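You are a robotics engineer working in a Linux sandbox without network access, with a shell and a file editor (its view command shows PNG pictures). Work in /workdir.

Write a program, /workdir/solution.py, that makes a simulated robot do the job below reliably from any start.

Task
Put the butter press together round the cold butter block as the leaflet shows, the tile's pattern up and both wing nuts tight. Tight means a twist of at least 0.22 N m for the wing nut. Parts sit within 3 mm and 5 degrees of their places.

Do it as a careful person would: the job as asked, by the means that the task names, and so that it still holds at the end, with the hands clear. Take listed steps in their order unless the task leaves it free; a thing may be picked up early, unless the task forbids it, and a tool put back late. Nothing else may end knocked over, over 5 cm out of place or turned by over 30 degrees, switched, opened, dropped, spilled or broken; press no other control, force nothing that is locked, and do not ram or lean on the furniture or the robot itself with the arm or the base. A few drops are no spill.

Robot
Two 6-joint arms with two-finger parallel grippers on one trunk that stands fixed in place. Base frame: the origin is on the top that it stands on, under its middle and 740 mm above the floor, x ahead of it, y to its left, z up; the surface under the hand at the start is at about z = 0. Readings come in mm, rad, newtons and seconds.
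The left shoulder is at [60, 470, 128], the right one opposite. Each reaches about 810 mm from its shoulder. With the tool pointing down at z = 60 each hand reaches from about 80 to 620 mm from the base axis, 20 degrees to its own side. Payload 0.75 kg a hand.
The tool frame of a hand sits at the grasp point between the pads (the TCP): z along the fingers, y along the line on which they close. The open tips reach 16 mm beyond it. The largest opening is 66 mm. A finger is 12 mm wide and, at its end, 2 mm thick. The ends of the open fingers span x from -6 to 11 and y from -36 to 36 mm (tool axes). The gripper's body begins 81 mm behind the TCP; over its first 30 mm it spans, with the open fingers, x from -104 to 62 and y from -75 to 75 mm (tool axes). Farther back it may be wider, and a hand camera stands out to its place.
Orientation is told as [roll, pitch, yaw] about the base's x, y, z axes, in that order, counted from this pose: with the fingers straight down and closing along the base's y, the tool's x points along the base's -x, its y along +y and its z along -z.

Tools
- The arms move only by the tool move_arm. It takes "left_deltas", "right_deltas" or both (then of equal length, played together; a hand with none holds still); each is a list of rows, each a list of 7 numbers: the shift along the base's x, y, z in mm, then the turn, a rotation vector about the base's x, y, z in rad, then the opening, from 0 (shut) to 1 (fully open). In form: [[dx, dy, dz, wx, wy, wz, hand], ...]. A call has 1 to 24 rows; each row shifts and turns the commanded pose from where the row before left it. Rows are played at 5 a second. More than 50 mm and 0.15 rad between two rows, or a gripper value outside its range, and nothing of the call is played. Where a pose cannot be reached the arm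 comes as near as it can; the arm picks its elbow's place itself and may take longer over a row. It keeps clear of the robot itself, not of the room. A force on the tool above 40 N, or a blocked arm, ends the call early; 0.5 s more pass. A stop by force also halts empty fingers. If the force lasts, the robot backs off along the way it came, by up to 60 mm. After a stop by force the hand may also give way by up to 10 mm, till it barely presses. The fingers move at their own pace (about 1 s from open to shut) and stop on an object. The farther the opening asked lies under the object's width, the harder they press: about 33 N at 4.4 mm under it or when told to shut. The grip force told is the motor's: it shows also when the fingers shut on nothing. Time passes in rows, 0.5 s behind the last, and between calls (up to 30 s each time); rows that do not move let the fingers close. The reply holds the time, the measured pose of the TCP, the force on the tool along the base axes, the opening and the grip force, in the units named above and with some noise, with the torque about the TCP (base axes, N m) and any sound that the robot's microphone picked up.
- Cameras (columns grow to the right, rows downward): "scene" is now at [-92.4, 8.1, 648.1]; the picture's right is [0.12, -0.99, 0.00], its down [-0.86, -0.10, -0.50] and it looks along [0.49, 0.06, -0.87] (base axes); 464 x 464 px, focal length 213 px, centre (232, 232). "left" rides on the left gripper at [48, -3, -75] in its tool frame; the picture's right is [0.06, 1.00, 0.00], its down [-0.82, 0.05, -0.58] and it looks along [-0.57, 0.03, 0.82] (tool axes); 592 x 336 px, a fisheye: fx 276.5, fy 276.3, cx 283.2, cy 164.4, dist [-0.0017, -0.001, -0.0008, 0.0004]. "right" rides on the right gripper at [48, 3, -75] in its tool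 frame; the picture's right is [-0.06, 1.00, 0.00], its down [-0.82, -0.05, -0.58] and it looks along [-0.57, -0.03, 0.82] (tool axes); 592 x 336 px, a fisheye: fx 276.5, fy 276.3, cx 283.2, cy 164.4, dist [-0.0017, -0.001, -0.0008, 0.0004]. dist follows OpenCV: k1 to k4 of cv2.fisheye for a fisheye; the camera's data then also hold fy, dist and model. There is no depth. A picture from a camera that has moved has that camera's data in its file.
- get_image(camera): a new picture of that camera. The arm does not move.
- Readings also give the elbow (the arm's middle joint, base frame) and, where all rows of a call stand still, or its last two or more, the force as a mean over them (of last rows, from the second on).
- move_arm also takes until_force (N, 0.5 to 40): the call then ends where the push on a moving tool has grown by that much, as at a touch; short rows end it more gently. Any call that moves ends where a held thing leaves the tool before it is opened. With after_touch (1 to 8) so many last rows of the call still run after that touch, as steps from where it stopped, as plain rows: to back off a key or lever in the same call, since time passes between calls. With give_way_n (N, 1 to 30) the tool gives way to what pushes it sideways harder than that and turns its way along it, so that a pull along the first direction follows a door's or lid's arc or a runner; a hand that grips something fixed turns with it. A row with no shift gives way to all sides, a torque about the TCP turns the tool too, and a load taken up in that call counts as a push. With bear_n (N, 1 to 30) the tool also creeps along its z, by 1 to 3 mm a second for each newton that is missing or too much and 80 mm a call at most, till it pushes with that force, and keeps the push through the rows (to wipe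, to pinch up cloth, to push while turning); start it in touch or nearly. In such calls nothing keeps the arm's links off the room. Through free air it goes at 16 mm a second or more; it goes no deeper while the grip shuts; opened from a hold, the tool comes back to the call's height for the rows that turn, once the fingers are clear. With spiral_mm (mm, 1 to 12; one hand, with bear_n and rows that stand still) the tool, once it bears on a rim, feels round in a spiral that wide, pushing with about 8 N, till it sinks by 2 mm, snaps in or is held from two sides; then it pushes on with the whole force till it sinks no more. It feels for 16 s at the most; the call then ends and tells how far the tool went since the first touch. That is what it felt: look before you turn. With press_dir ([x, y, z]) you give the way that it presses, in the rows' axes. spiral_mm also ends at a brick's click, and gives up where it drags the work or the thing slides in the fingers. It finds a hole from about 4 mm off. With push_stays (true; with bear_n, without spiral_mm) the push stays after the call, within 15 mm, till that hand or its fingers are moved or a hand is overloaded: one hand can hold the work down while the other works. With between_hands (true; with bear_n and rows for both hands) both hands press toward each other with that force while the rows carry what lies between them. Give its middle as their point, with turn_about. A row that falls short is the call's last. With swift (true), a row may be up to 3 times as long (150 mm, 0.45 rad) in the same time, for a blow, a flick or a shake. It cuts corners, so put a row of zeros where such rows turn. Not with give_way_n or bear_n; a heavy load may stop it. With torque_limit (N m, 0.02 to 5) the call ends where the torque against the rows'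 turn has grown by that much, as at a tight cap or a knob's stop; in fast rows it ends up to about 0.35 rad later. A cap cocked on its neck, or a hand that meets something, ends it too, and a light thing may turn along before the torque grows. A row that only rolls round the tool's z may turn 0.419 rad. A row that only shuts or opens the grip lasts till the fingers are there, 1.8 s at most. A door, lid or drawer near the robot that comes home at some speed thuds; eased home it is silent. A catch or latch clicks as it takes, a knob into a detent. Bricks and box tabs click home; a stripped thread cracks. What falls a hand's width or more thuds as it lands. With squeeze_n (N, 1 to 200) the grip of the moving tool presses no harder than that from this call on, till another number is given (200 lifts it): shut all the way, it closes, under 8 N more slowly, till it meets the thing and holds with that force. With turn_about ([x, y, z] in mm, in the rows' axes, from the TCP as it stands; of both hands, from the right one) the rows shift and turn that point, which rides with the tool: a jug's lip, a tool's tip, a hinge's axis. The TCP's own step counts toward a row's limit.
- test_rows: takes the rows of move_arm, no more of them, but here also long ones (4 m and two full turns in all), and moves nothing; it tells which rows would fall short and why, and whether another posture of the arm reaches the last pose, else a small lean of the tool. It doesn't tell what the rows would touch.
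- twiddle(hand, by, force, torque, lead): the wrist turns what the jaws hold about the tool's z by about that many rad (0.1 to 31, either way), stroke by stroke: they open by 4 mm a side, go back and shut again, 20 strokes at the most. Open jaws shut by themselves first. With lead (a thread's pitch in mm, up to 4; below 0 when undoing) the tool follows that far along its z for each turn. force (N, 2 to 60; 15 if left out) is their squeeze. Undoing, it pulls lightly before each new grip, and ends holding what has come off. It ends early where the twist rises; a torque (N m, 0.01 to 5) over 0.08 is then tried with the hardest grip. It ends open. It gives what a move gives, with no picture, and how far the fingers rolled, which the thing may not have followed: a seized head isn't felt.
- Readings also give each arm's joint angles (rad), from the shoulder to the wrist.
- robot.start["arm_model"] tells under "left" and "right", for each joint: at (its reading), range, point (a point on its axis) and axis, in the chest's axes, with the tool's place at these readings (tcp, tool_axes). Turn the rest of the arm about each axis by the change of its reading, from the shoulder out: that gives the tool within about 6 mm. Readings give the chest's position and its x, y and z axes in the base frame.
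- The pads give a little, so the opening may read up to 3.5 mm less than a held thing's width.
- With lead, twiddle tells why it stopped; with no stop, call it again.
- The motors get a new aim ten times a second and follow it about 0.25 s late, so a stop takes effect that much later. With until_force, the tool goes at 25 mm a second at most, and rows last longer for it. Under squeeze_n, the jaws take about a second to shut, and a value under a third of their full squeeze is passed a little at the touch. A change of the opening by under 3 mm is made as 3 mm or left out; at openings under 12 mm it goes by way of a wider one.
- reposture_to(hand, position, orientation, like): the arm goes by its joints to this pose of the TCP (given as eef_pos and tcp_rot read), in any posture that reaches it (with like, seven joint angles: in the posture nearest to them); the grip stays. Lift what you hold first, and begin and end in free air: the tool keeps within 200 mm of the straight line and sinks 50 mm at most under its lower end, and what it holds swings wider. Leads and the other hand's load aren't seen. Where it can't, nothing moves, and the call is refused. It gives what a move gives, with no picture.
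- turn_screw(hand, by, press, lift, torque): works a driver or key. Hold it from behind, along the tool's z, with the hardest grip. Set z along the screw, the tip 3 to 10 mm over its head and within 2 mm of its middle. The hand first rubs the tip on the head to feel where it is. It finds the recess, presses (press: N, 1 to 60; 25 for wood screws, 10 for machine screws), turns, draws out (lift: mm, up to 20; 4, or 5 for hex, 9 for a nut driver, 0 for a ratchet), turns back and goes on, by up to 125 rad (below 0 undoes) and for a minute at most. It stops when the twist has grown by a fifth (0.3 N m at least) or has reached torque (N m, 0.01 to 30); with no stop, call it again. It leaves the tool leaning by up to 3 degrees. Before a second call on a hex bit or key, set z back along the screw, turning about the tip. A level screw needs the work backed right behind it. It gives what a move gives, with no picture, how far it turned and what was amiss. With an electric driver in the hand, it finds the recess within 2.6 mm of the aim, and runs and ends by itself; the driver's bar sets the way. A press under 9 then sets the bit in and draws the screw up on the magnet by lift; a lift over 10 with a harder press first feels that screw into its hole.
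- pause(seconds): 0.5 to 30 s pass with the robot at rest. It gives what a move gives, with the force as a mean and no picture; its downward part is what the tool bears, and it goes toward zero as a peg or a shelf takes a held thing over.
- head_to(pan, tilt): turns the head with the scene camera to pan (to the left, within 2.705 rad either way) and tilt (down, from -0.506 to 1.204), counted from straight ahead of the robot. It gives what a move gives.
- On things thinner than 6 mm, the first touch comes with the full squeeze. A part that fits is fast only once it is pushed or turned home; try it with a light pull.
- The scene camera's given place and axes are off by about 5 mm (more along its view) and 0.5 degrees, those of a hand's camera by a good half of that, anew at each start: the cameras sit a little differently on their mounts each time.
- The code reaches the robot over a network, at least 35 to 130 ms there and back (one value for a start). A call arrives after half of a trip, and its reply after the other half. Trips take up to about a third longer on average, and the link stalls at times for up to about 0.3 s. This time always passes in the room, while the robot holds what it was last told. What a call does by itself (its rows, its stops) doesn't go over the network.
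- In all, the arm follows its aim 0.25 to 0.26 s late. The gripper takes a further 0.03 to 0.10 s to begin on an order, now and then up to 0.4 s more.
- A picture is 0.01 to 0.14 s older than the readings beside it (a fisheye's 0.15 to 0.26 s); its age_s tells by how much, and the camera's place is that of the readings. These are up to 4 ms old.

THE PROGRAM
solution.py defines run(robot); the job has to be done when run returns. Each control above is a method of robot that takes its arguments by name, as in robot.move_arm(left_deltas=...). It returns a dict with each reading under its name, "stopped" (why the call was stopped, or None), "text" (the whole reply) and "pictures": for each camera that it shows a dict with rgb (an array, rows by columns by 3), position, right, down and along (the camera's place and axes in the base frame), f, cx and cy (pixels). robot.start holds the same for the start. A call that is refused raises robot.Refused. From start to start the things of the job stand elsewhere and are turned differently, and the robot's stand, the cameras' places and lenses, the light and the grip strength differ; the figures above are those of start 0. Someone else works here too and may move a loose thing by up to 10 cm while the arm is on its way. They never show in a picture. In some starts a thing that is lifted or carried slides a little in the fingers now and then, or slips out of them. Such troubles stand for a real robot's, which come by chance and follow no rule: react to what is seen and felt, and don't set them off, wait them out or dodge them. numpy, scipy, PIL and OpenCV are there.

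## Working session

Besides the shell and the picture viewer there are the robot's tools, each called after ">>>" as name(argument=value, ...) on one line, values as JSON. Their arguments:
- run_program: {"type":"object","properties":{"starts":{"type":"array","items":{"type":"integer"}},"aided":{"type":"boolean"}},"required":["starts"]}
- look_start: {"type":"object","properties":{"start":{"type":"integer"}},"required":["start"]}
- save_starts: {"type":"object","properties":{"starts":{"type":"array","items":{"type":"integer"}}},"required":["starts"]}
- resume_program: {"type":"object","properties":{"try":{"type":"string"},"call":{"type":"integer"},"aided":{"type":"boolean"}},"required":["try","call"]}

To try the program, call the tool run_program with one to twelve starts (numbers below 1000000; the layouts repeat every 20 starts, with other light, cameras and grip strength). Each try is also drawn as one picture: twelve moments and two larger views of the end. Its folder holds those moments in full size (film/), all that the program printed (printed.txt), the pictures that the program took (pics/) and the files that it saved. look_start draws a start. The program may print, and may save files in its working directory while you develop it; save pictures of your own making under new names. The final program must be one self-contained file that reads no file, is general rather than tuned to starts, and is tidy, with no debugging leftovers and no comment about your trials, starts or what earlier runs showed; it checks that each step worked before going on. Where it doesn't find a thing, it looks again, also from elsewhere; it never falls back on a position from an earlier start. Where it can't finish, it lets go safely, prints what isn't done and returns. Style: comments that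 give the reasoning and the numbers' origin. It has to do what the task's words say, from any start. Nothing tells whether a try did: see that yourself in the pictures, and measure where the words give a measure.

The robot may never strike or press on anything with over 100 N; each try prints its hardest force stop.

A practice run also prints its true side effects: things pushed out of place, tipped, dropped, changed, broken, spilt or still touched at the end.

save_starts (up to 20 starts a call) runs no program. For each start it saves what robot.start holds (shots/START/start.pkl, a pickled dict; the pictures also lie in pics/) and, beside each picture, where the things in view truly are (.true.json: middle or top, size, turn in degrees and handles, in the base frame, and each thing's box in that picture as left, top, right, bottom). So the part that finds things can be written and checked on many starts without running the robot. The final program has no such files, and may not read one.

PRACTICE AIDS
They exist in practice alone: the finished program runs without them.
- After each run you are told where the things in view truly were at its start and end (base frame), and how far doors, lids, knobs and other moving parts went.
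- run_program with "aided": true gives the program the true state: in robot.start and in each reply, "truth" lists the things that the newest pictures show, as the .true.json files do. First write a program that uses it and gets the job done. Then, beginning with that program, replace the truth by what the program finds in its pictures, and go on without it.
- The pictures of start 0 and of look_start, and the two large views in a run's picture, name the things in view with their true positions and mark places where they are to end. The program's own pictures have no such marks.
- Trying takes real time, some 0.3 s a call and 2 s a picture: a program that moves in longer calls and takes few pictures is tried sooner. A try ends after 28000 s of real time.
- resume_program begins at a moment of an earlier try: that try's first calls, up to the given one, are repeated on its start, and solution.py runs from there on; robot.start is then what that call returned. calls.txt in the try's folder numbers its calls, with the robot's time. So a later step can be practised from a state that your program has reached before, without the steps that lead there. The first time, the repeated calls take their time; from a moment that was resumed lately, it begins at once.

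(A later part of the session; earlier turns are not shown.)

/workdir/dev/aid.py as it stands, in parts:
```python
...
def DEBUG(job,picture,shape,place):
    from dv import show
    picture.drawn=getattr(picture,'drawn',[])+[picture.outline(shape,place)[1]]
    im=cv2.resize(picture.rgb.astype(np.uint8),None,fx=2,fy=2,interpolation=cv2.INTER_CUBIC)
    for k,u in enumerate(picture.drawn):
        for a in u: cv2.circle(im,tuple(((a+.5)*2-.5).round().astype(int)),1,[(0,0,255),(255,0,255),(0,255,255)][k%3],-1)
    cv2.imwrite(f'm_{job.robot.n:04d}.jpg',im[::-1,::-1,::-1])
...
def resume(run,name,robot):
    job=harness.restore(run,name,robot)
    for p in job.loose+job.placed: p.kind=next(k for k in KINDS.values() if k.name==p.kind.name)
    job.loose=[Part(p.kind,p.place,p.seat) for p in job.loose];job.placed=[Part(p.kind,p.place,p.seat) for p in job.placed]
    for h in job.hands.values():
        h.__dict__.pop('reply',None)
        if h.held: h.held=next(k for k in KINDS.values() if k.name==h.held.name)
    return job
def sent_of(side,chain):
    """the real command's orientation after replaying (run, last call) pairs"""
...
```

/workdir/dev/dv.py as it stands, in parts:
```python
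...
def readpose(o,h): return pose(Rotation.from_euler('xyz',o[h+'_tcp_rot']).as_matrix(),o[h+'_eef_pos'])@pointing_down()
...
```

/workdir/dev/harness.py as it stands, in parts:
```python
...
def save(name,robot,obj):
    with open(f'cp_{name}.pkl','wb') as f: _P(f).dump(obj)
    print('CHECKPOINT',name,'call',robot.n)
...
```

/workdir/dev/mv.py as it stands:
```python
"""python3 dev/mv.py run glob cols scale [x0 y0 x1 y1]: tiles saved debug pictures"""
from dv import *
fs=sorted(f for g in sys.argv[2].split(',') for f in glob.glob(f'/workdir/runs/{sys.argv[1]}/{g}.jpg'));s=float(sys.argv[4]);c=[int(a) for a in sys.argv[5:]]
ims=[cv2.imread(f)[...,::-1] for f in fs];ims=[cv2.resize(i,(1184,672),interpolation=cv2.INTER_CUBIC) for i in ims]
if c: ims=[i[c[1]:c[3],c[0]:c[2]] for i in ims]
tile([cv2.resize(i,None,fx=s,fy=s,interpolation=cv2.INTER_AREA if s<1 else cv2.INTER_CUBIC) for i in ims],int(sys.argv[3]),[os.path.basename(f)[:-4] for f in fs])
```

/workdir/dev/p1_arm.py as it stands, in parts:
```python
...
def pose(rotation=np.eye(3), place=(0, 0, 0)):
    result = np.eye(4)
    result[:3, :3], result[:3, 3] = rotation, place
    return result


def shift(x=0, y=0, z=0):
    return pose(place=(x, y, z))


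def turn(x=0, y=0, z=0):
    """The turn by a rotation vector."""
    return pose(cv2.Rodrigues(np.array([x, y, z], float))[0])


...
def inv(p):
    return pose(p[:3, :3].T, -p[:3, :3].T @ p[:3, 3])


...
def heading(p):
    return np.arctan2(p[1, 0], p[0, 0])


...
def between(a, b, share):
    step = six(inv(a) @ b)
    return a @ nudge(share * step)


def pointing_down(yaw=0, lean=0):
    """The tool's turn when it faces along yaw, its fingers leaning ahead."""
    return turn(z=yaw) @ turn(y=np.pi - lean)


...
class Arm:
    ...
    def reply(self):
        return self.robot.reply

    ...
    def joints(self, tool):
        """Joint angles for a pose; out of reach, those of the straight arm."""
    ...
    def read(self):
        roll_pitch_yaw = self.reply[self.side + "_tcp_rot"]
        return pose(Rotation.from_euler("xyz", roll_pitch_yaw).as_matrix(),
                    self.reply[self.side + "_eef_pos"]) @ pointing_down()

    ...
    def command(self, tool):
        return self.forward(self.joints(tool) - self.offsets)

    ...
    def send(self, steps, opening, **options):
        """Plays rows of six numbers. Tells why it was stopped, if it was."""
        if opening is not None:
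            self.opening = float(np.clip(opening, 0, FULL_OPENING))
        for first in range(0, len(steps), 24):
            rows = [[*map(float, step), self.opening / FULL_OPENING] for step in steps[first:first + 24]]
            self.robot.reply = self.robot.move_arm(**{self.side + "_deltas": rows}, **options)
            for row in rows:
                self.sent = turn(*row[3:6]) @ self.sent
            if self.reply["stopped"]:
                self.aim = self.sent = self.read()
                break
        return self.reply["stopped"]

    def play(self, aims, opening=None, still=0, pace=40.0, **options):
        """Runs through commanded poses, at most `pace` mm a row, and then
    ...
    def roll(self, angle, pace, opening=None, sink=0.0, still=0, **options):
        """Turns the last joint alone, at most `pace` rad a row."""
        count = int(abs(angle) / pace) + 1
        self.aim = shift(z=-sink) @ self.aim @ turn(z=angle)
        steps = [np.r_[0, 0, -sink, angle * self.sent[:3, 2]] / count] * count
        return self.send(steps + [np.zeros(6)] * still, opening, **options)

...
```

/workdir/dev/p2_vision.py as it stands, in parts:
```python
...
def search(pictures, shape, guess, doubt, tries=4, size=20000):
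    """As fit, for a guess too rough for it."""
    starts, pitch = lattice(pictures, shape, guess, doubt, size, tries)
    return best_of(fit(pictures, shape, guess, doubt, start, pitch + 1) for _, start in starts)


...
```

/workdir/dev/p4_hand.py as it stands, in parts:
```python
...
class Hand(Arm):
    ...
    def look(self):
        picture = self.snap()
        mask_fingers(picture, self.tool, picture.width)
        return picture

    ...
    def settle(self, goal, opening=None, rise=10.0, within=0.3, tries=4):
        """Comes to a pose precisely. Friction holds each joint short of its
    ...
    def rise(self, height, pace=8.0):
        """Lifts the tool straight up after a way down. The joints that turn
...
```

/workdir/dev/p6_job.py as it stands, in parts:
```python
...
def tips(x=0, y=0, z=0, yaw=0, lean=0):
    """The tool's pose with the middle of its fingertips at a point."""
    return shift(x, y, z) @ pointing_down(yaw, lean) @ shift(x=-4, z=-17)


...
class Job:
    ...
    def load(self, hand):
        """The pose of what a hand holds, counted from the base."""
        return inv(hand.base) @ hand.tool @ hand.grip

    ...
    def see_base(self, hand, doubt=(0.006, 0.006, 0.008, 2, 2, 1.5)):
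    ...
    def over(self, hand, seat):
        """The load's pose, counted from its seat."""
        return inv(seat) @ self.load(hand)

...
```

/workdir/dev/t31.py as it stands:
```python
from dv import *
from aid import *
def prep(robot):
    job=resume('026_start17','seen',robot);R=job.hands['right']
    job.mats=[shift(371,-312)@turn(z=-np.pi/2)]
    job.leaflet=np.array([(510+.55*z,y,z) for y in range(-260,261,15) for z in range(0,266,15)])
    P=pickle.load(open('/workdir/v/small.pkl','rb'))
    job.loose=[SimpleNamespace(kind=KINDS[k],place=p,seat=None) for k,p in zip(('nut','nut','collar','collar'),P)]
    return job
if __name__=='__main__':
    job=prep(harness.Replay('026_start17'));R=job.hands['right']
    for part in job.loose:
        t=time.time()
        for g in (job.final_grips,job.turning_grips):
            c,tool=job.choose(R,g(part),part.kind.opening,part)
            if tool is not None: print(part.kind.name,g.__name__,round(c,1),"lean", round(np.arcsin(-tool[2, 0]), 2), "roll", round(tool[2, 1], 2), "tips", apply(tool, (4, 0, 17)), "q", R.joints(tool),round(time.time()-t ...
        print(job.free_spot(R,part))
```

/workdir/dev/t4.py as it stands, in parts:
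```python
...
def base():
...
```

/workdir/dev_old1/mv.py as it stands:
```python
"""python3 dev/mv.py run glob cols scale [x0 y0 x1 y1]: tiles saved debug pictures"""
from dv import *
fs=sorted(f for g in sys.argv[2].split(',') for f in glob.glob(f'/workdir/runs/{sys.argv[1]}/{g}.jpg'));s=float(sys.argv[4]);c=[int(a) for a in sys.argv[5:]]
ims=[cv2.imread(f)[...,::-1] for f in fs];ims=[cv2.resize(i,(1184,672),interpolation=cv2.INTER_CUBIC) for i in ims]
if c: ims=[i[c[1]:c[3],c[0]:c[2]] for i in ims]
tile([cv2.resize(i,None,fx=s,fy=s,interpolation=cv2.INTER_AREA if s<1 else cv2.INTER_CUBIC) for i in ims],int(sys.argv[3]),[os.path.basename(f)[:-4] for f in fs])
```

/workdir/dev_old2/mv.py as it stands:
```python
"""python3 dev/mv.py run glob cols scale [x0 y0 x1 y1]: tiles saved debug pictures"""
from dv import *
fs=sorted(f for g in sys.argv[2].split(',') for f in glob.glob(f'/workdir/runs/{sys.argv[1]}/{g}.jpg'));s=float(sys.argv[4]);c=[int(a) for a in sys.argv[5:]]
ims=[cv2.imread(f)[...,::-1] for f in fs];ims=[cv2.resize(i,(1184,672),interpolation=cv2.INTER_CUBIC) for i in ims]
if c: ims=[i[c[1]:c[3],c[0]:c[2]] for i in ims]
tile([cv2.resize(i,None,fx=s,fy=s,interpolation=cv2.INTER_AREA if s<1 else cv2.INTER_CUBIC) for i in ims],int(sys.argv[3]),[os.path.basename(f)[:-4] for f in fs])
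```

```bash
cd /workdir; cat > solution.py <<'E'
import sys; sys.path.insert(0,'/workdir/dev')
from t31 import *
CH=[('017_start17',96),('021_start17',127),('023_start17',57),('025_start17',293),('026_start17',24),('027_start17',111),('028_start17',12),('030_start17',24)]
def tr(robot): return [(t['centre'],t['yaw'],t['tilt']) for t in robot.last['truth'] if (t['name']=='wing nut' and t['centre'][2]>60) or t['name'] in('plunger bar',)]
def main(robot):
    job=resume('030_start17','hover',robot);R,L=job.hands['right'],job.hands['left']
    R.sent=sent_of('right',CH);L.sent=sent_of('left',CH);log('sent',mm(inv(R.read())@R.sent)[:3])
    seat=shift(100*np.sign(R.base[0,0]),0,118)
    opt=dict(bear_n=3,press_dir=[0,0,-1])
    R.play([],still=8,**opt);log('press',R.force,mm(job.over(R,seat)))
    nut=R.tool@R.grip
    R.play([],52,still=4);R.held=None;R.play([],62,still=2);R.rise(30)
    def see(nut,d):
        p=R.look();f=search([p],NUT,nut,d);DEBUG(job,p,NUT,f.place);log('  nut',round(f.score,2),mm(inv(R.base@seat)@f.place),tr(robot));return f.place
    nut=see(shift(*(R.base@seat@shift(z=8))[:3,3])@turn(z=heading(nut)),[.02,.02,.1,1.5,1.5,3])
    nut=shift(*nut[:3,3])@turn(z=heading(nut))
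    tool=nut@ACROSS@tips(x=-4,z=-3);log('q',R.joints(tool))
    R.settle(shift(z=28)@tool,within=.7);R.play([R.command(tool)],56,pace=8,still=2);log('at',mm(inv(tool)@R.tool),R.force)
    for k in range(16):
        R.play([],0,still=3);w=R.width;f0=R.force;t0=R.reply['right_torque']
        a=heading(R.tool);st=R.roll(np.pi,.15,sink=.6,torque_limit=.12)
        log(k,w,R.width,f0,R.force,t0[2],R.reply['right_torque'][2],(inv(tool)@R.tool)[:3,3],st,R.reply.get('sound'))
        if st: break
        R.play([],56,still=3);R.roll(-np.pi,.4,still=2)
        if k%3==0: nut=see(nut@turn(z=0),[.02,.02,.1,1,1,2])
    harness.save('snug',robot,job)
    for k in range(30):
        st=R.roll(.03,.05,still=2);log(' ',k,round(heading(R.tool),3),R.width,R.force,R.reply['right_torque'][2],st,R.reply.get('sound'))
        if R.reply['right_torque'][2]>.8: break
    job.see_base(L);log(tr(robot))
    print('done')
def run(robot): harness.go(robot,main)
E
```

```text
(no output)
```

>>> resume_program(try="030_start17", call=744, aided=true)

```text
start 17: the program ran to its end; ended at 1585 s after 115 calls; force stops 0; side effects: none; picture: runs/031_start17/film.png
truly, at the start (base frame, mm): butter press base middle [340.0, 10.0, 68.0], turned 167.0 degrees; pattern tile middle [145.0, -294.0, 10.0], turned 1.0 degrees; cold butter block middle [149.0, -202.0, 17.0], turned 146.0 degrees; long side board middle [254.0, 360.0, 40.0], turned -109.0 degrees; short end board middle [382.0, 351.0, 36.0], turned -109.0 degrees; spacer collar middle [481.0, -198.0, 14.0], turned 157.0 degrees; long side board middle [309.0, 342.0, 40.0], turned -109.0 degrees; short end board middle [353.0, 228.0, 36.0], turned -109.0 degrees; red peg middle [464.0, 357.0, 39.0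], turned 71.0 degrees; red peg middle [453.0, 323.0, 39.0], turned 71.0 degrees; red peg middle [441.0, 289.0, 39.0], turned 71.0 degrees; red peg middle [430.0, 255.0, 39.0], turned 71.0 degrees; plunger bar middle [316.0, -312.0, 23.0], turned 92.0 degrees; wing nut middle [466.0, -251.0, 17.0], turned 140.0 degrees; wing nut middle [519.0, -385.0, 9.0], turned -39.0 degrees; green parts board middle [339.0, 300.0, 12.0], turned -109.0 degrees
truly, at the end (base frame, mm): butter press base middle [239.0, -8.0, 68.0], turned 170.0 degrees; long side board middle [246.0, 25.0, 54.0], turned -10.0 degrees; short end board middle [185.0, 1.0, 58.0], turned -100.0 degrees; spacer collar middle [141.0, 9.0, 112.0], turned 78.0 degrees; long side board middle [234.0, -42.0, 54.0], turned -10.0 degrees; short end board middle [295.0, -18.0, 58.0], turned -100.0 degrees; spacer collar middle [338.0, -25.0, 112.0], turned -120.0 degrees; red peg middle [204.0, -51.0, 43.0], turned -89.0 degrees; red peg middle [265.0, 122.0, 7.0], turned 161.0 degrees; red peg middle [218.0, 53.0, 61.0], turned -89.0 degrees; red peg middle [268.0, 41.0, 61.0], turned -89.0 degrees; plunger bar middle [240.0, -9.0, 91.0], turned -10.0 degrees; wing nut middle [468.0, -252.0, 17.0], turned 140.0 degrees; wing nut middle [338.0, -25.0, 138.0], turned 10.0 degrees; green parts board middle [327.0, 304.0, 12.0], turned -108.0 degrees; butter press leaflet middle [640.0, -34.0, 133.0], turned -92.0 degrees
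303s real {'move': 295, 'get_': 7} | done
```

```bash
cd /workdir; cat runs/031_start17/out.txt | cut -c1-220 | head -34; python3 dev/mv.py 031_start17 'm_*' 4 1 420 300 770 672
```

```text
sent [49.  47.9  9.5]
press [5.5 9.  3.4] [   14.5     4.6 -1082.6    -0.7    -0.2     7.1]
  nut 0.64 [   16.1    -9.9 -1090.1    -0.2     0.4    10.5] [([240.0, -9.0, 91.0], -10.0, 0), ([338.0, -25.0, 138.0], 108.0, 0)]
q [ 1.03  0.85  0.68 -0.    1.61  0.71]
at [   6.7   53.9 2594.7   10.4   11.2  -17.6] [6.6 9.4 2. ]
0 0.0 0.0 [ 2.1  3.6 -0.6] [ 7.2 10.2  2.2] 0.02 0.06 [ 14.06  16.67 -17.5 ] None None
  nut 0.39 [  -44.9   -17.2 -1273.9    -0.4     0.9     9.2] [([240.0, -9.0, 91.0], -10.0, 0), ([338.0, -25.0, 138.0], -177.0, 0)]
1 0.0 0.0 [6.8 9.3 2. ] [ 6.  10.3  2.4] -0.04 0.06 [ 14.69  16.67 -17.52] None None
2 0.0 0.0 [5.2 8.2 1.3] [6.  9.7 2.6] -0.09 0.06 [ 14.31  16.53 -18.11] None None
3 0.0 0.0 [4.9 7.7 1.5] [5.  8.7 0.9] -0.1 0.03 [ 14.43  16.45 -18.92] None None
  nut 0.4 [  -44.3     2.  -1130.7    -0.3     0.9     9.3] [([240.0, -9.0, 91.0], -10.0, 0), ([338.0, -25.0, 138.0], 3.0, 0)]
4 0.0 0.0 [6.4 9.8 1.1] [6.  9.4 1.3] -0.06 0.02 [ 14.04  16.33 -17.93] None None
5 0.0 0.0 [ 5.4 10.1  1.5] [ 7.  10.7  2.4] -0.04 0.05 [ 14.57  17.34 -17.52] None None
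6 0.0 0.0 [4.7 7.9 1.2] [5.1 9.9 1.4] -0.07 0.06 [ 13.73  16.32 -18.71] None None
  nut 0.42 [  -61.1   -28.1 -1275.6    -0.      0.8     9.7] [([240.0, -9.0, 91.0], -10.0, 0), ([338.0, -25.0, 138.0], -176.0, 0)]
7 0.0 0.0 [3.3 5.8 0.2] [ 6.2 10.3  0.9] -0.03 0.07 [ 14.47  16.65 -18.4 ] None None
8 0.0 0.0 [ 1.5  3.6 -0.1] [ 6.3 10.3  1.4] -0.04 0.09 [ 15.2  16.7 -17.5] None None
9 0.0 0.0 [ 2.4  5.2 -0.5] [ 6.4 10.9  2.5] -0.06 0.03 [ 14.26  16.28 -17.9 ] None None
  nut 0.39 [  -54.7   -34.3 -1181.     -0.5     1.      9.8] [([240.0, -9.0, 91.0], -10.0, 0), ([338.0, -25.0, 138.0], 8.0, 0)]
10 0.0 0.0 [3.3 5.9 0.1] [ 6.4 10.1  1.8] -0.08 0.08 [ 14.59  16.6  -17.38] None None
11 0.0 0.0 [ 2.8  4.3 -0.7] [ 6.9 11.1  1.8] -0.08 0.06 [ 14.38  17.21 -18.48] None None
12 0.0 0.0 [ 5.1 10.5  2.4] [6.2 9.2 1. ] -0.1 0.06 [ 13.72  16.61 -17.1 ] None None
  nut 0.45 [  -59.8   -45.  -1153.7     0.1     0.9    10. ] [([240.0, -9.0, 91.0], -10.0, 0), ([338.0, -25.0, 138.0], -174.0, 0)]
13 0.0 0.0 [5.1 9.6 1.1] [3.8 6.8 0.3] -0.05 0.04 [ 14.78  16.95 -17.4 ] None None
14 0.0 0.0 [3.9 5.9 0.4] [ 6.7 10.1  2.2] -0.06 0.06 [ 14.52  16.74 -18.31] None None
15 0.0 0.0 [ 2.3  2.7 -0.6] [ 6.6 11.6  2.2] -0.06 0.09 [ 14.87  16.66 -17.5 ] None None
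  nut 0.42 [ -46.7  -41.2 -940.8   -0.2    0.8   10.2] [([240.0, -9.0, 91.0], -10.0, 0), ([338.0, -25.0, 138.0], 10.0, 0)]
CHECKPOINT snug call 84
  0 0.875 55.8 [ 3.5  4.7 -0.8] 0.04 None None
  1 0.844 55.8 [5.5 9.  0.8] 0.08 None None
  2 0.814 55.8 [-0.6 -0.2 -1.1] 0.09 None None
  3 0.779 55.8 [-1.8 -3.3 -4. ] 0.09 None None
  4 0.757 55.8 [-1.7 -2.9 -3. ] 0.07 None None
  5 0.728 55.8 [-1.9 -3.8 -3.4] 0.09 None None
```

```bash
cd /workdir; python3 - <<'E'
import sys;sys.path.insert(0,'dev')
from dv import *
L=harness.load('031_start17')
for i in range(1,24):
    n,kw,o=L[i]
    if 'right_deltas' in kw: print(i,len(kw['right_deltas']),np.array(kw['right_deltas'][0]),readpose(o,'right')[:3,2]*1e3,o['right_eef_pos'],np.array(o['right_joint angles'])[[0,1,3,4,5,6]],o['t'],o['text'][:0])
print(L[6][2]['text'][:700])
L=harness.load('017_start17');S=readpose(L[0][2],'right')
for i in range(1,96):
    n,kw,o=L[i]
    if 'right_deltas' in kw:
        for r in kw['right_deltas']: S=shift(*r[:3])@pose((turn(*r[3:6])@S)[:3,:3],S[:3,3])
        if i%4==1 or o['stopped']: print(i,(S[:3,3]-readpose(o,'right')[:3,3]),six(S@inv(readpose(o,'right')))[:3]*1e3,o['stopped'])
E
```

```text
1 8 [0. 0. 0. 0. 0. 0. 0.] [  51.96  -30.34 -998.19] [341.8, -25.7, 139.9] [ 1.03  0.64  0.92 -0.06  1.59 -2.54] 1348.4 
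2 4 [0.   0.   0.   0.   0.   0.   0.79] [  44.71  -31.47 -998.5 ] [340.9, -26.1, 139.9] [ 1.03  0.64  0.92 -0.06  1.59 -2.54] 1350.0 
3 2 [0.   0.   0.   0.   0.   0.   0.94] [  45.52  -33.29 -998.41] [340.7, -26.2, 140.0] [ 1.03  0.64  0.92 -0.06  1.59 -2.54] 1351.1 
4 6 [ 0.08  0.14 -4.6  -0.01  0.01 -0.    0.94] [  41.78  -42.74 -998.21] [339.9, -27.9, 167.2] [ 1.03  0.65  0.81 -0.06  1.7  -2.54] 1352.9 
6 24 [ 0.52 -0.35 -0.45 -0.    0.01  0.14  0.94] [  15.14  -39.93 -999.09] [338.8, -26.5, 165.4] [ 1.02  0.66  0.79 -0.04  1.72 -3.05] 1354.6 
7 5 [-6.54  4.51  0.42  0.02 -0.   -0.    0.94] [  12.7   -18.13 -999.76] [331.2, -18.2, 155.9] [ 1.04  0.65  0.83 -0.02  1.67 -3.04] 1356.1 
8 24 [ 1.22 -0.78  0.56 -0.    0.01  0.14  0.94] [  10.76  -17.58 -999.79] [330.9, -18.0, 156.0] [ 1.04  0.65  0.83 -0.02  1.67 -3.05] 1356.9 
9 1 [0.   0.   0.   0.   0.   0.   0.94] [  10.76  -17.58 -999.79] [330.8, -18.0, 156.1] [ 1.04  0.65  0.83 -0.02  1.67 -3.05] 1357.6 
10 24 [ 1.24 -0.79  0.55 -0.    0.01  0.14  0.94] [  10.21  -18.37 -999.78] [329.9, -17.6, 156.2] [ 1.04  0.65  0.83 -0.02  1.67 -3.05] 1358.5 
11 1 [0.   0.   0.   0.   0.   0.   0.94] [  10.21  -18.37 -999.78] [329.8, -17.6, 156.3] [ 1.04  0.65  0.83 -0.02  1.67 -3.05] 1359.3 
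12 24 [ 1.29 -0.81  0.54 -0.    0.01  0.14  0.94] [   8.71  -17.15 -999.82] [328.9, -17.3, 156.2] [ 1.04  0.65  0.83 -0.02  1.67 -3.06] 1360.0 
13 1 [0.   0.   0.   0.   0.   0.   0.94] [   9.86  -15.52 -999.83] [328.8, -17.3, 156.3] [ 1.04  0.65  0.83 -0.02  1.67 -3.06] 1360.8 
14 21 [ 0.72 -0.41 -0.89 -0.    0.    0.14  0.85] [  12.65  -15.03 -999.81] [329.2, -17.4, 156.4] [ 1.04  0.65  0.84 -0.02  1.66 -3.06] 1362.0 
15 3 [0. 0. 0. 0. 0. 0. 0.] [  16.1   -25.86 -999.54] [326.5, -17.9, 157.5] [ 1.05  0.65  0.83 -0.03  1.67 -3.06] 1363.8 
16 21 [ 0.    0.   -0.03 -0.    0.01 -0.15  0.  ] [-110.9    15.58 -993.71] [323.7, -13.4, 155.1] [1.01 0.69 0.76 0.1  1.73 0.04] 1369.4 
17 3 [0.   0.   0.   0.   0.   0.   0.85] [-118.37   20.24 -992.76] [320.3, -11.8, 156.2] [1.01 0.69 0.77 0.11 1.73 0.04] 1371.3 
18 10 [ 0.    0.   -0.    0.01 -0.01  0.39  0.85] [  12.41  -22.27 -999.68] [327.6, -15.4, 156.3] [ 1.05  0.66  0.82 -0.02  1.68 -3.05] 1373.9 
20 3 [0. 0. 0. 0. 0. 0. 0.] [  15.48  -23.15 -999.61] [327.3, -15.4, 156.6] [ 1.05  0.66  0.82 -0.03  1.68 -3.05] 1375.8 
21 21 [ 0.    0.   -0.03 -0.    0.01 -0.15  0.  ] [-112.59   16.36 -993.51] [323.1, -13.6, 155.1] [1.01 0.69 0.77 0.11 1.73 0.04] 1381.3 
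22 3 [0.   0.   0.   0.   0.   0.   0.85] [-115.91   18.46 -993.09] [321.1, -13.5, 158.9] [1.01 0.69 0.76 0.11 1.73 0.04] 1383.5 
23 10 [ 0.    0.   -0.    0.01 -0.01  0.39  0.85] [  13.92  -21.96 -999.66] [326.6, -16.3, 155.5] [ 1.05  0.65  0.83 -0.02  1.67 -3.06] 1386.0 
t: 1354.6
left_eef_pos: [141.7, 154.5, 99.3]
left_tcp_rot: [-0.063, -0.669, -1.047]
left_wrist_force: [0.0, 1.1, 0.0]
left_torque: [0.03, 0.01, 0.0]
left_gripper_width: 65.9
left_grip_force: 0.1
left_joint angles: [1.417, -0.323, 0.0, 2.52, -0.525, 0.333, 0.792]
left_elbow: [53.9, 507.9, 431.1]
right_eef_pos: [338.8, -26.5, 165.4]
right_tcp_rot: [0.036, -0.023, -2.211]
right_wrist_force: [-4.6, -7.6, -2.2]
right_torque: [0.09, -0.06, -0.08]
right_gripper_width: 61.6
right_grip_force: 0.0
right_joint angles: [1.023, 0.66, 0.0, 0.787, -0.035, 1.719, -3.054]
right_elbow: [180.1, -273.0, 328.2]
right hand out of reach, approached as far as the arm can: row 5 (row 5: joint 6 at its end (1 is at t
1 [ 1.4 -0.2  0. ] [  2.7  -29.08   1.21] None
5 [-1.6  1.4 -0.8] [ -1.27 -19.34  -0.04] None
9 [-2.16  0.82 -7.84] [-23.42  -2.26 -12.53] None
45 [-0.19  6.3  -3.6 ] [ -1.78 -25.57  -0.63] None
49 [ 0.64  3.37 -8.98] [-19.7    2.24  -5.41] None
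53 [ 1.65  2.1  -9.99] [-20.75   9.81 -15.59] None
57 [ 1.74  2.92 -3.96] [-5.62  5.02 -9.13] None
61 [-0.73  4.64 -5.04] [-8.82  1.3  -1.22] None
65 [-0.02  5.25 -2.7 ] [-8.07  7.07 -5.73] None
73 [-0.88  3.13 -9.04] [ 23.41 -18.18   4.7 ] None
77 [ 1.52  2.67 -8.79] [ 21.42 -25.71  -8.05] None
81 [-1.04  4.6  -2.9 ] [-5.23  5.96 -4.67] None
85 [-0.99  5.5  -4.34] [-8.77  7.91 -7.33] None
89 [-2.57  3.99 -4.88] [-8.41  6.71 -8.28] None
93 [-0.6   6.2   2.89] [ 8.63 -0.61 -1.32] None
```

```bash
cd /workdir
python3 - <<'E'
s=open('dev/p1_arm.py').read()
s=s.replace('''            if self.reply["stopped"]:
                self.aim = self.sent = self.read()
''','''            if self.reply["stopped"] or "out of reach" in self.reply["text"]:
                self.aim = self.sent = self.read()
''')
open('dev/p1_arm.py','w').write(s)
s=open('solution.py').read()
s=s.replace("R.sent=sent_of('right',CH);L.sent=sent_of('left',CH);log('sent',mm(inv(R.read())@R.sent)[:3])","R.sent=R.read();L.sent=L.read()")
s=s.replace("    tool=nut@ACROSS@tips(x=-4,z=-3);log('q',R.joints(tool))\n","""    tool=min((nut@turn(z=a)@ACROSS@tips(x=-4,z=-3) for a in (0,np.pi)),key=lambda t:abs(R.joints(t)[5]+1.57));log('q',R.joints(tool))
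    c=R.command(shift(z=45)@tool);q=R.joints(c)
    robot.reply=robot.reposture_to(hand='right',position=c[:3,3].tolist(),orientation=Rotation.from_matrix((c@inv(pointing_down()))[:3,:3]).as_euler('xyz').tolist(),like=[q[0],q[1],0,*q[2:]]);R.aim=R.sent=c
    log('reposture',mm(inv(c)@R.read()))
""")
s=s.replace("(inv(tool)@R.tool)[:3,3],st,","(inv(tool)@R.tool)[:3,3],(inv(tool)@R.tool)[:2,2]*1e3,st,")
s=s.replace("        if st: break\n","        if st or w<30: break\n").replace("    for k in range(30):","    for k in range(30*(w>30)):")
open('solution.py','w').write(s)
E
```

```text
(no output)
```

>>> resume_program(try="030_start17", call=744, aided=true)

```text
start 17: the program ran to its end; ended at 1472 s after 52 calls; force stops 0; side effects: bp nut1 is still touched; picture: runs/032_start17/film.png
truly, at the start (base frame, mm): butter press base middle [340.0, 10.0, 68.0], turned 167.0 degrees; pattern tile middle [145.0, -294.0, 10.0], turned 1.0 degrees; cold butter block middle [149.0, -202.0, 17.0], turned 146.0 degrees; long side board middle [254.0, 360.0, 40.0], turned -109.0 degrees; short end board middle [382.0, 351.0, 36.0], turned -109.0 degrees; spacer collar middle [481.0, -198.0, 14.0], turned 157.0 degrees; long side board middle [309.0, 342.0, 40.0], turned -109.0 degrees; short end board middle [353.0, 228.0, 36.0], turned -109.0 degrees; red peg middle [464.0, 357.0, 39.0], turned 71.0 degrees; red peg middle [453.0, 323.0, 39.0], turned 71.0 degrees; red peg middle [441.0, 289.0, 39.0], turned 71.0 degrees; red peg middle [430.0, 255.0, 39.0], turned 71.0 degrees; plunger bar middle [316.0, -312.0, 23.0], turned 92.0 degrees; wing nut middle [466.0, -251.0, 17.0], turned 140.0 degrees; wing nut middle [519.0, -385.0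, 9.0], turned -39.0 degrees; green parts board middle [339.0, 300.0, 12.0], turned -109.0 degrees
truly, at the end (base frame, mm): butter press base middle [240.0, -9.0, 68.0], turned 169.0 degrees; long side board middle [247.0, 24.0, 54.0], turned -11.0 degrees; short end board middle [185.0, 1.0, 58.0], turned -101.0 degrees; spacer collar middle [142.0, 9.0, 112.0], turned 77.0 degrees; long side board middle [234.0, -43.0, 54.0], turned -11.0 degrees; short end board middle [295.0, -20.0, 58.0], turned -101.0 degrees; spacer collar middle [338.0, -27.0, 112.0], turned -120.0 degrees; red peg middle [204.0, -51.0, 43.0], turned -89.0 degrees; red peg middle [265.0, 122.0, 7.0], turned 161.0 degrees; red peg middle [220.0, 52.0, 61.0], turned -90.0 degrees; red peg middle [269.0, 40.0, 61.0], turned -89.0 degrees; plunger bar middle [241.0, -10.0, 91.0], turned -11.0 degrees; wing nut middle [468.0, -252.0, 17.0], turned 140.0 degrees; wing nut middle [338.0, -27.0, 132.0], turned -163.0 degrees; green parts board middle [327.0, 304.0, 12.0], turned -108.0 degrees; butter press leaflet middle [640.0, -34.0, 133.0], turned -92.0 degrees
262s real {'move': 257, 'get_': 4, 'repo': 1} | done
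```

```bash
cd /workdir; cat runs/032_start17/out.txt | cut -c1-220 | head -44; python3 dev/mv.py 032_start17 'm_*' 4 1 420 300 770 672
```

```text
press [5.5 9.8 3.4] [   14.4     4.6 -1084.5    -0.6    -0.      7.1]
  nut 0.62 [   10.3    -0.9 -1090.3    -0.4     0.2    10. ] [([240.0, -9.0, 91.0], -10.0, 0), ([338.0, -25.0, 138.0], 108.0, 0)]
q [ 1.03  0.85  0.68  0.    1.61 -2.44]
reposture [-15.4 -17.9  -7.7  -1.4  -0.1   9.9]
at [ 1.6 -1.  -0.2 -0.8 -0.3  0.5] [4.6 8.9 1.3]
0 40.2 40.2 [4.  6.3 0.2] [ 2.8  2.2 -0.2] 0.03 0.11 [-0.15  0.67  0.86] [ 2.67 -0.13] None None
  nut 0.63 [   12.1    -9.9 -1079.2    -0.1    -0.5     7.4] [([240.0, -9.0, 91.0], -10.0, 0), ([338.0, -26.0, 137.0], -72.0, 0)]
1 41.7 41.7 [4.9 5.8 0.5] [ 0.  -0.2 -0.5] -0.09 0.12 [-0.99  0.62 -1.45] [ 2.38 -1.03] None None
2 42.5 42.5 [1.7 2.2 0.2] [0.7 0.1 0. ] -0.08 0.11 [ 0.74  0.79 -3.6 ] [13.3  -1.03] None None
3 42.5 42.5 [2.9 2.8 0.6] [ 0.8 -1.  -0.3] -0.11 0.1 [ 0.05  0.98 -5.14] [13.05 -5.1 ] None None
  nut 0.63 [   11.2   -11.1 -1034.9    -0.     -0.6     5.5] [([240.0, -9.0, 91.0], -10.0, 0), ([338.0, -26.0, 135.0], 111.0, 0)]
4 42.5 42.5 [-2.  -5.3 -0.3] [3.6 5.2 1.5] 0.03 0.08 [ 0.49  0.92 -6.23] [15.68 -5.12] None None
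5 42.5 42.5 [-0.9 -3.9  0.2] [ 0.8 -0.4  0.6] -0.05 0.09 [ 1.1   1.01 -5.95] [17.54 -7.32] None None
6 42.5 42.5 [-3.7 -6.5  0.2] [5.2 6.5 1.1] -0.08 0.14 [ 0.77  1.02 -6.22] [19.73 -5.56] None None
  nut 0.65 [   8.2  -17.8 -968.2   -0.    -0.6    3.9] [([240.0, -9.0, 91.0], -10.0, 0), ([338.0, -26.0, 134.0], -66.0, 0)]
7 42.1 42.1 [3.6 3.7 4. ] [5.8 7.6 5.7] -0.04 0.09 [-0.1   1.06 -7.71] [20.56 -5.54] None None
8 41.7 41.7 [-2.5 -5.6  1.2] [3.3 1.5 1.1] -0.08 0.09 [  1.13   1.16 -10.31] [28.12 -9.08] None None
9 2.7 2.7 [ 2.3 -1.1  0.5] [-2.  -2.8  7.3] -0.02 0.03 [-7.42  2.04 -9.93] [-3.16  1.77] None None
CHECKPOINT snug call 51
[([241.0, -10.0, 91.0], -11.0, 0), ([338.0, -27.0, 132.0], -163.0, 0)]
done
```

```bash
cd /workdir; python3 - <<'E'
import sys;sys.path.insert(0,'dev')
from dv import *
L=harness.load('032_start17')
for i in range(38,52):
    n,kw,o=L[i]
    if 'right_deltas' in kw: print(i,len(kw['right_deltas']),np.array(kw['right_deltas'][0]),o['right_eef_pos'],np.array(o['right_joint angles'])[[0,1,3,4,5,6]],o['t'],o['right_gripper_width'],o['right_grip_force'],o['right_wrist_force'],o['right_torque'][2],o['text'].split('tilt')[-1][18:200])
E
```

```text
38 21 [ 0.    0.   -0.03  0.01 -0.   -0.15  0.  ] [343.2, -25.9, 145.0] [ 1.03  0.64  0.89 -0.07  1.61  0.61] 1435.6 42.5 30.9 [5.2, 6.5, 1.1] 0.14 
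39 3 [0.   0.   0.   0.   0.   0.   0.85] [341.9, -26.3, 144.9] [ 1.03  0.64  0.89 -0.06  1.61  0.62] 1437.0 56.6 0.0 [0.2, -1.0, -0.1] 0.06 
40 10 [ 0.    0.   -0.   -0.02  0.    0.39  0.85] [338.8, -25.6, 147.3] [ 1.03  0.64  0.88 -0.05  1.63 -2.51] 1439.5 56.6 0.1 [-4.0, -6.6, -2.8] -0.02 
42 3 [0. 0. 0. 0. 0. 0. 0.] [340.8, -26.7, 147.2] [ 1.02  0.64  0.89 -0.05  1.63 -2.51] 1441.2 42.1 31.2 [3.6, 3.7, 4.0] -0.04 
43 21 [ 0.    0.   -0.03  0.01 -0.   -0.15  0.  ] [342.4, -26.2, 146.5] [ 1.03  0.64  0.89 -0.07  1.61  0.61] 1446.8 42.1 30.9 [5.8, 7.6, 5.7] 0.09 
44 3 [0.   0.   0.   0.   0.   0.   0.85] [341.4, -26.5, 144.9] [ 1.03  0.64  0.9  -0.06  1.61  0.62] 1448.2 56.2 0.1 [3.2, 5.3, 1.9] 0.1 
45 10 [ 0.    0.   -0.   -0.02  0.    0.39  0.85] [338.8, -25.6, 149.6] [ 1.03  0.64  0.88 -0.05  1.63 -2.51] 1450.7 56.2 0.1 [-1.8, -3.9, -0.7] -0.06 
46 3 [0. 0. 0. 0. 0. 0. 0.] [339.9, -27.0, 149.3] [ 1.03  0.64  0.88 -0.05  1.64 -2.52] 1452.3 41.7 31.4 [-2.5, -5.6, 1.2] -0.08 
47 21 [ 0.    0.   -0.03  0.01 -0.   -0.15  0.  ] [343.6, -25.9, 149.1] [ 1.03  0.63  0.89 -0.07  1.61  0.62] 1458.6 41.7 30.3 [3.3, 1.5, 1.1] 0.09 
48 3 [0.   0.   0.   0.   0.   0.   0.85] [341.8, -26.1, 148.8] [ 1.03  0.63  0.89 -0.06  1.62  0.62] 1460.0 55.8 0.1 [-0.2, -0.9, 0.4] 0.03 
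49 10 [ 0.    0.   -0.   -0.02  0.    0.39  0.85] [338.6, -26.4, 148.5] [ 1.03  0.64  0.89 -0.05  1.63 -2.52] 1462.5 55.8 0.1 [-5.4, -8.1, -2.1] -0.04 
50 3 [0. 0. 0. 0. 0. 0. 0.] [348.2, -27.1, 149.3] [ 1.01  0.64  0.89 -0.05  1.61 -2.52] 1464.5 2.7 31.0 [2.3, -1.1, 0.5] -0.02 
51 21 [ 0.    0.   -0.03  0.01 -0.   -0.15  0.  ] [335.8, -29.4, 148.7] [ 1.03  0.63  0.9  -0.06  1.64  0.62] 1472.1 2.7 30.7 [-2.0, -2.8, 7.3] 0.03 
```

View /workdir/v/a.png

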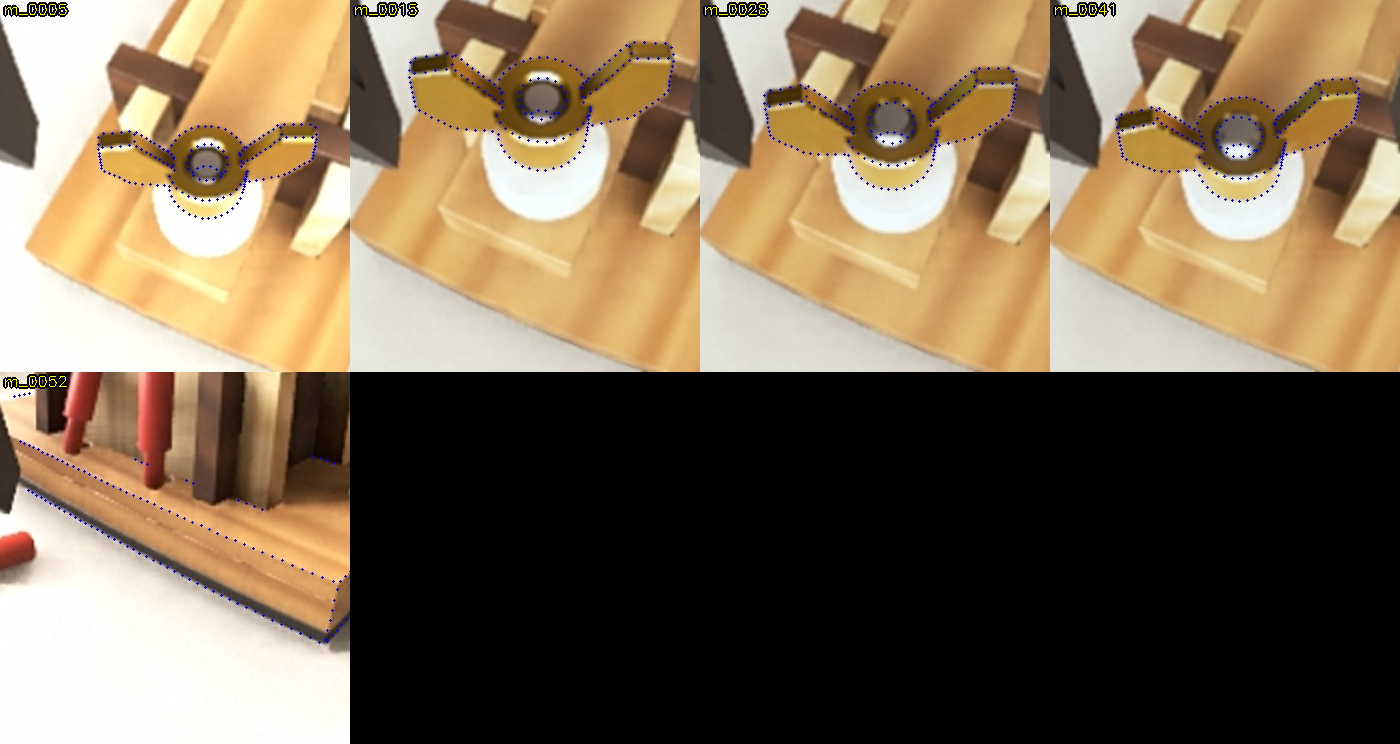

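```bash
cd /workdir
cat > solution.py <<'E'
import sys; sys.path.insert(0,'/workdir/dev')
from t31 import *
def tr(robot): return [(t['centre'],t['yaw'],t['tilt']) for t in robot.last['truth'] if (t['name']=='wing nut' and t['centre'][2]>60) or t['name'] in('plunger bar',)]
def main(robot):
    job=resume('032_start17','snug',robot);R,L=job.hands['right'],job.hands['left'];R.aim=R.read();R.opening=56
    seat=shift(100*np.sign(R.base[0,0]),0,118)
    G=ACROSS@tips(x=-4,z=0)
    def see(z):
        nut=shift(*(R.base@seat@shift(z=z))[:3,3])@turn(z=heading(R.tool@inv(G)))
        p=R.look();f=search([p],NUT,nut,[.01,.01,.15,1,1,2]);DEBUG(job,p,NUT,f.place);log('  nut',round(f.score,2),mm(inv(R.base@seat)@f.place),tr(robot));return shift(*f.place[:3,3])@turn(z=heading(f.place))
    z=3
    for k in range(8):
        nut=see(z);z=(inv(R.base@seat)@nut)[2,3]
        R.aim=between(R.aim,R.read(),.8);R.play([R.command(nut@G)],pace=3,still=1)
        R.play([],0,still=3);w=R.width;f0=R.force;t0=R.reply['right_torque'];e=mm(inv(nut@G)@R.tool)
        a=R.joints(R.tool)[5];st=R.roll(np.pi,.1,sink=.6,torque_limit=.1)
        log(k,w,R.width,e,f0,R.force,t0[2],R.reply['right_torque'][2],round(R.joints(R.tool)[5]-a,2),st,R.reply.get('sound'))
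        if st or w<30: break
        R.play([],56,still=3);R.roll(-np.pi,.4,still=2)
    harness.save('snug',robot,job)
    for k in range(25*(w>30)):
        st=R.roll(.04,.05,still=2);log(' ',k,round(R.joints(R.tool)[5]-a,3),R.width,R.force,R.reply['right_torque'][2],st,R.reply.get('sound'))
        if R.reply['right_torque'][2]>.8: break
    R.play([],56,still=3);see(0);log(tr(robot))
    print('done')
def run(robot): harness.go(robot,main)
E
```

```text
(no output)
```

>>> resume_program(try="032_start17", call=793, aided=true)

```text
start 17: the program ran to its end; ended at 1624 s after 83 calls; force stops 0; side effects: none; picture: runs/033_start17/film.png
truly, at the start (base frame, mm): butter press base middle [340.0, 10.0, 68.0], turned 167.0 degrees; pattern tile middle [145.0, -294.0, 10.0], turned 1.0 degrees; cold butter block middle [149.0, -202.0, 17.0], turned 146.0 degrees; long side board middle [254.0, 360.0, 40.0], turned -109.0 degrees; short end board middle [382.0, 351.0, 36.0], turned -109.0 degrees; spacer collar middle [481.0, -198.0, 14.0], turned 157.0 degrees; long side board middle [309.0, 342.0, 40.0], turned -109.0 degrees; short end board middle [353.0, 228.0, 36.0], turned -109.0 degrees; red peg middle [464.0, 357.0, 39.0], turned 71.0 degrees; red peg middle [453.0, 323.0, 39.0], turned 71.0 degrees; red peg middle [441.0, 289.0, 39.0], turned 71.0 degrees; red peg middle [430.0, 255.0, 39.0], turned 71.0 degrees; plunger bar middle [316.0, -312.0, 23.0], turned 92.0 degrees; wing nut middle [466.0, -251.0, 17.0], turned 140.0 degrees; wing nut middle [519.0, -385.0, 9.0], turned -39.0 degrees; green parts board middle [339.0, 300.0, 12.0], turned -109.0 degrees
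truly, at the end (base frame, mm): butter press base middle [240.0, -8.0, 68.0], turned 170.0 degrees; long side board middle [246.0, 25.0, 54.0], turned -10.0 degrees; short end board middle [185.0, 1.0, 58.0], turned -100.0 degrees; spacer collar middle [142.0, 9.0, 119.0], turned 79.0 degrees; long side board middle [234.0, -42.0, 54.0], turned -10.0 degrees; short end board middle [295.0, -19.0, 58.0], turned -100.0 degrees; spacer collar middle [338.0, -25.0, 108.0], turned -121.0 degrees; red peg middle [204.0, -51.0, 43.0], turned -89.0 degrees; red peg middle [265.0, 122.0, 7.0], turned 161.0 degrees; red peg middle [219.0, 53.0, 61.0], turned -89.0 degrees; red peg middle [269.0, 41.0, 61.0], turned -89.0 degrees; plunger bar middle [240.0, -8.0, 93.0], turned -10.0 degrees; wing nut middle [338.0, -26.0, 127.0], turned -50.0 degrees; green parts board middle [327.0, 304.0, 12.0], turned -108.0 degrees; butter press leaflet middle [640.0, -34.0, 133.0], turned -92.0 degrees; green parts board middle [370.0, -322.0, 4.0], turned -90.0 degrees
455s real {'get_': 7, 'move': 447} | done
```

```bash
cd /workdir; cat runs/033_start17/out.txt | cut -c1-200 | head -44
```

```text
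  nut 0.64 [  -5.    -8.1 2291.9   -0.3   -0.6    2.5] [([240.0, -9.0, 91.0], -10.0, 0), ([338.0, -26.0, 132.0], -59.0, 0)]
0 42.5 42.5 [11.7  5.8 -0.7  2.5  0.2 -4.5] [-0.5 -1.4  5.5] [-6.9 -9.8  4.3] -0.05 0.07 3.14 None None
  nut 0.64 [  -2.8   -6.9 2319.3   -0.3   -0.5    1.7] [([240.0, -9.0, 91.0], -10.0, 0), ([338.0, -26.0, 132.0], 123.0, 0)]
1 40.6 40.6 [ 4.2  0.6  3.3  0.4 -0.1 -0.5] [-2.6 -4.6 -0.1] [-3.2 -3.5  0. ] -0.01 0.09 3.13 None None
  nut 0.63 [  -1.3   -5.9 2333.9   -0.2   -0.5    1.3] [([240.0, -9.0, 91.0], -10.0, 0), ([338.0, -26.0, 131.0], -56.0, 0)]
2 40.6 40.6 [ 1.8 -3.8 -5.6  0.6 -0.  -0.4] [-4.2 -6.7 -0.3] [-6.  -9.8  0.1] -0.02 0.1 3.13 None None
  nut 0.66 [  -6.    -0.9 2355.7   -0.3   -0.5    0.5] [([240.0, -9.0, 91.0], -10.0, 0), ([338.0, -26.0, 130.0], 125.0, 0)]
3 40.6 40.6 [ -1.9 -10.   -9.9  -1.3  -0.    0.3] [-2.  -1.4  1. ] [ 0.8 -1.  -0.5] 0.04 0.08 3.14 None None
  nut 0.64 [  -8.4   -7.6 2376.5   -0.3   -0.2    0.1] [([240.0, -9.0, 90.0], -10.0, 0), ([338.0, -26.0, 130.0], -54.0, 0)]
4 41.7 41.7 [ 1.5 -6.4 -2.1 -0.5  0.1 -1.6] [-2.2 -1.5  1.3] [-3.  -6.2  0.9] -0.01 0.12 3.13 None None
  nut 0.66 [  -2.7   -4.  2386.1   -0.1   -0.5   -0.8] [([240.0, -9.0, 91.0], -10.0, 1), ([338.0, -26.0, 129.0], 127.0, 0)]
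5 41.3 41.3 [ 4.3  3.1 -4.8  1.4 -0.4 -1.7] [-0.1 -1.2  0.8] [-4.8 -6.4 -0.4] -0.01 0.06 3.13 None None
  nut 0.65 [  -6.    -8.5 2407.    -0.    -0.2   -1.1] [([240.0, -8.0, 92.0], -10.0, 2), ([338.0, -26.0, 129.0], -52.0, 0)]
6 41.3 41.0 [ 6.5  6.   0.4  1.4  0.1 -1.6] [-0.2  1.7  2. ] [-6.6 -9.7  0.4] -0.07 0.11 3.13 None None
  nut 0.66 [  -7.6   -8.6 2423.5   -0.2   -0.3   -1.9] [([240.0, -8.0, 92.0], -10.0, 2), ([338.0, -26.0, 128.0], 129.0, 0)]
7 41.0 40.6 [ 1.5 -3.5 -3.6  0.7  0.1 -0.4] [-1.5 -1.2  3.4] [0.  0.  3.8] -0.05 0.12 3.13 None None
CHECKPOINT snug call 56
  0 0.031 55.8 [1.3 2.6 0.7] 0.07 None None
  1 0.074 55.8 [2.8 4.  1.6] 0.04 None None
  2 0.108 55.8 [-4.1 -6.8 -2.4] 0.05 None None
  3 0.15 55.8 [-2.2 -4.4 -0.2] 0.05 None None
  4 0.189 55.8 [-0.9 -0.2  0. ] 0.07 None None
  5 0.23 55.8 [2.8 5.3 1.6] 0.1 None None
  6 0.274 55.8 [2.3 4.1 0.8] 0.1 None None
  7 0.307 55.8 [2.4 2.8 1.7] 0.05 None None
  8 0.352 55.8 [2.9 4.6 2.4] 0.06 None None
  9 0.391 55.8 [ 0.9  0.9 -0.1] 0.06 None None
  10 0.431 55.8 [-0.3 -0.6 -0.1] 0.07 None None
  11 0.47 55.8 [1.4 1.1 0.6] 0.09 None None
  12 0.51 55.8 [1.4 1.9 0.8] 0.09 None None
  13 0.55 55.8 [2.9 3.7 1.6] 0.06 None None
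  14 0.595 55.8 [ 0.1  1.3 -0.3] 0.1 None None
  15 0.631 55.8 [2.8 5.1 1.7] 0.04 None None
  16 0.669 55.8 [3.  6.4 1.2] 0.1 None None
  17 0.712 55.8 [3.4 6.9 1.6] 0.06 None None
  18 0.751 55.8 [-2.9 -4.  -1.9] 0.09 None None
  19 0.79 55.8 [-1.2 -1.3 -1.2] 0.07 None None
  20 0.831 55.8 [-1.  -1.9 -1.2] 0.08 None None
  21 0.869 55.8 [-1.9 -2.4 -0.9] 0.03 None None
  22 0.914 55.8 [ 1.1  1.1 -0.9] 0.05 None None
  23 0.951 55.8 [ 1.2  2.6 -0.8] 0.06 None None
  24 0.995 55.8 [4.2 6.4 1.4] 0.04 None None
  nut 0.36 [   4.4   13.9 1794.6   -0.2   -0.4   -3.4] [([240.0, -8.0, 93.0], -10.0, 3), ([338.0, -26.0, 127.0], -50.0, 0)]
[([240.0, -8.0, 93.0], -10.0, 3), ([338.0, -26.0, 127.0], -50.0, 0)]
```

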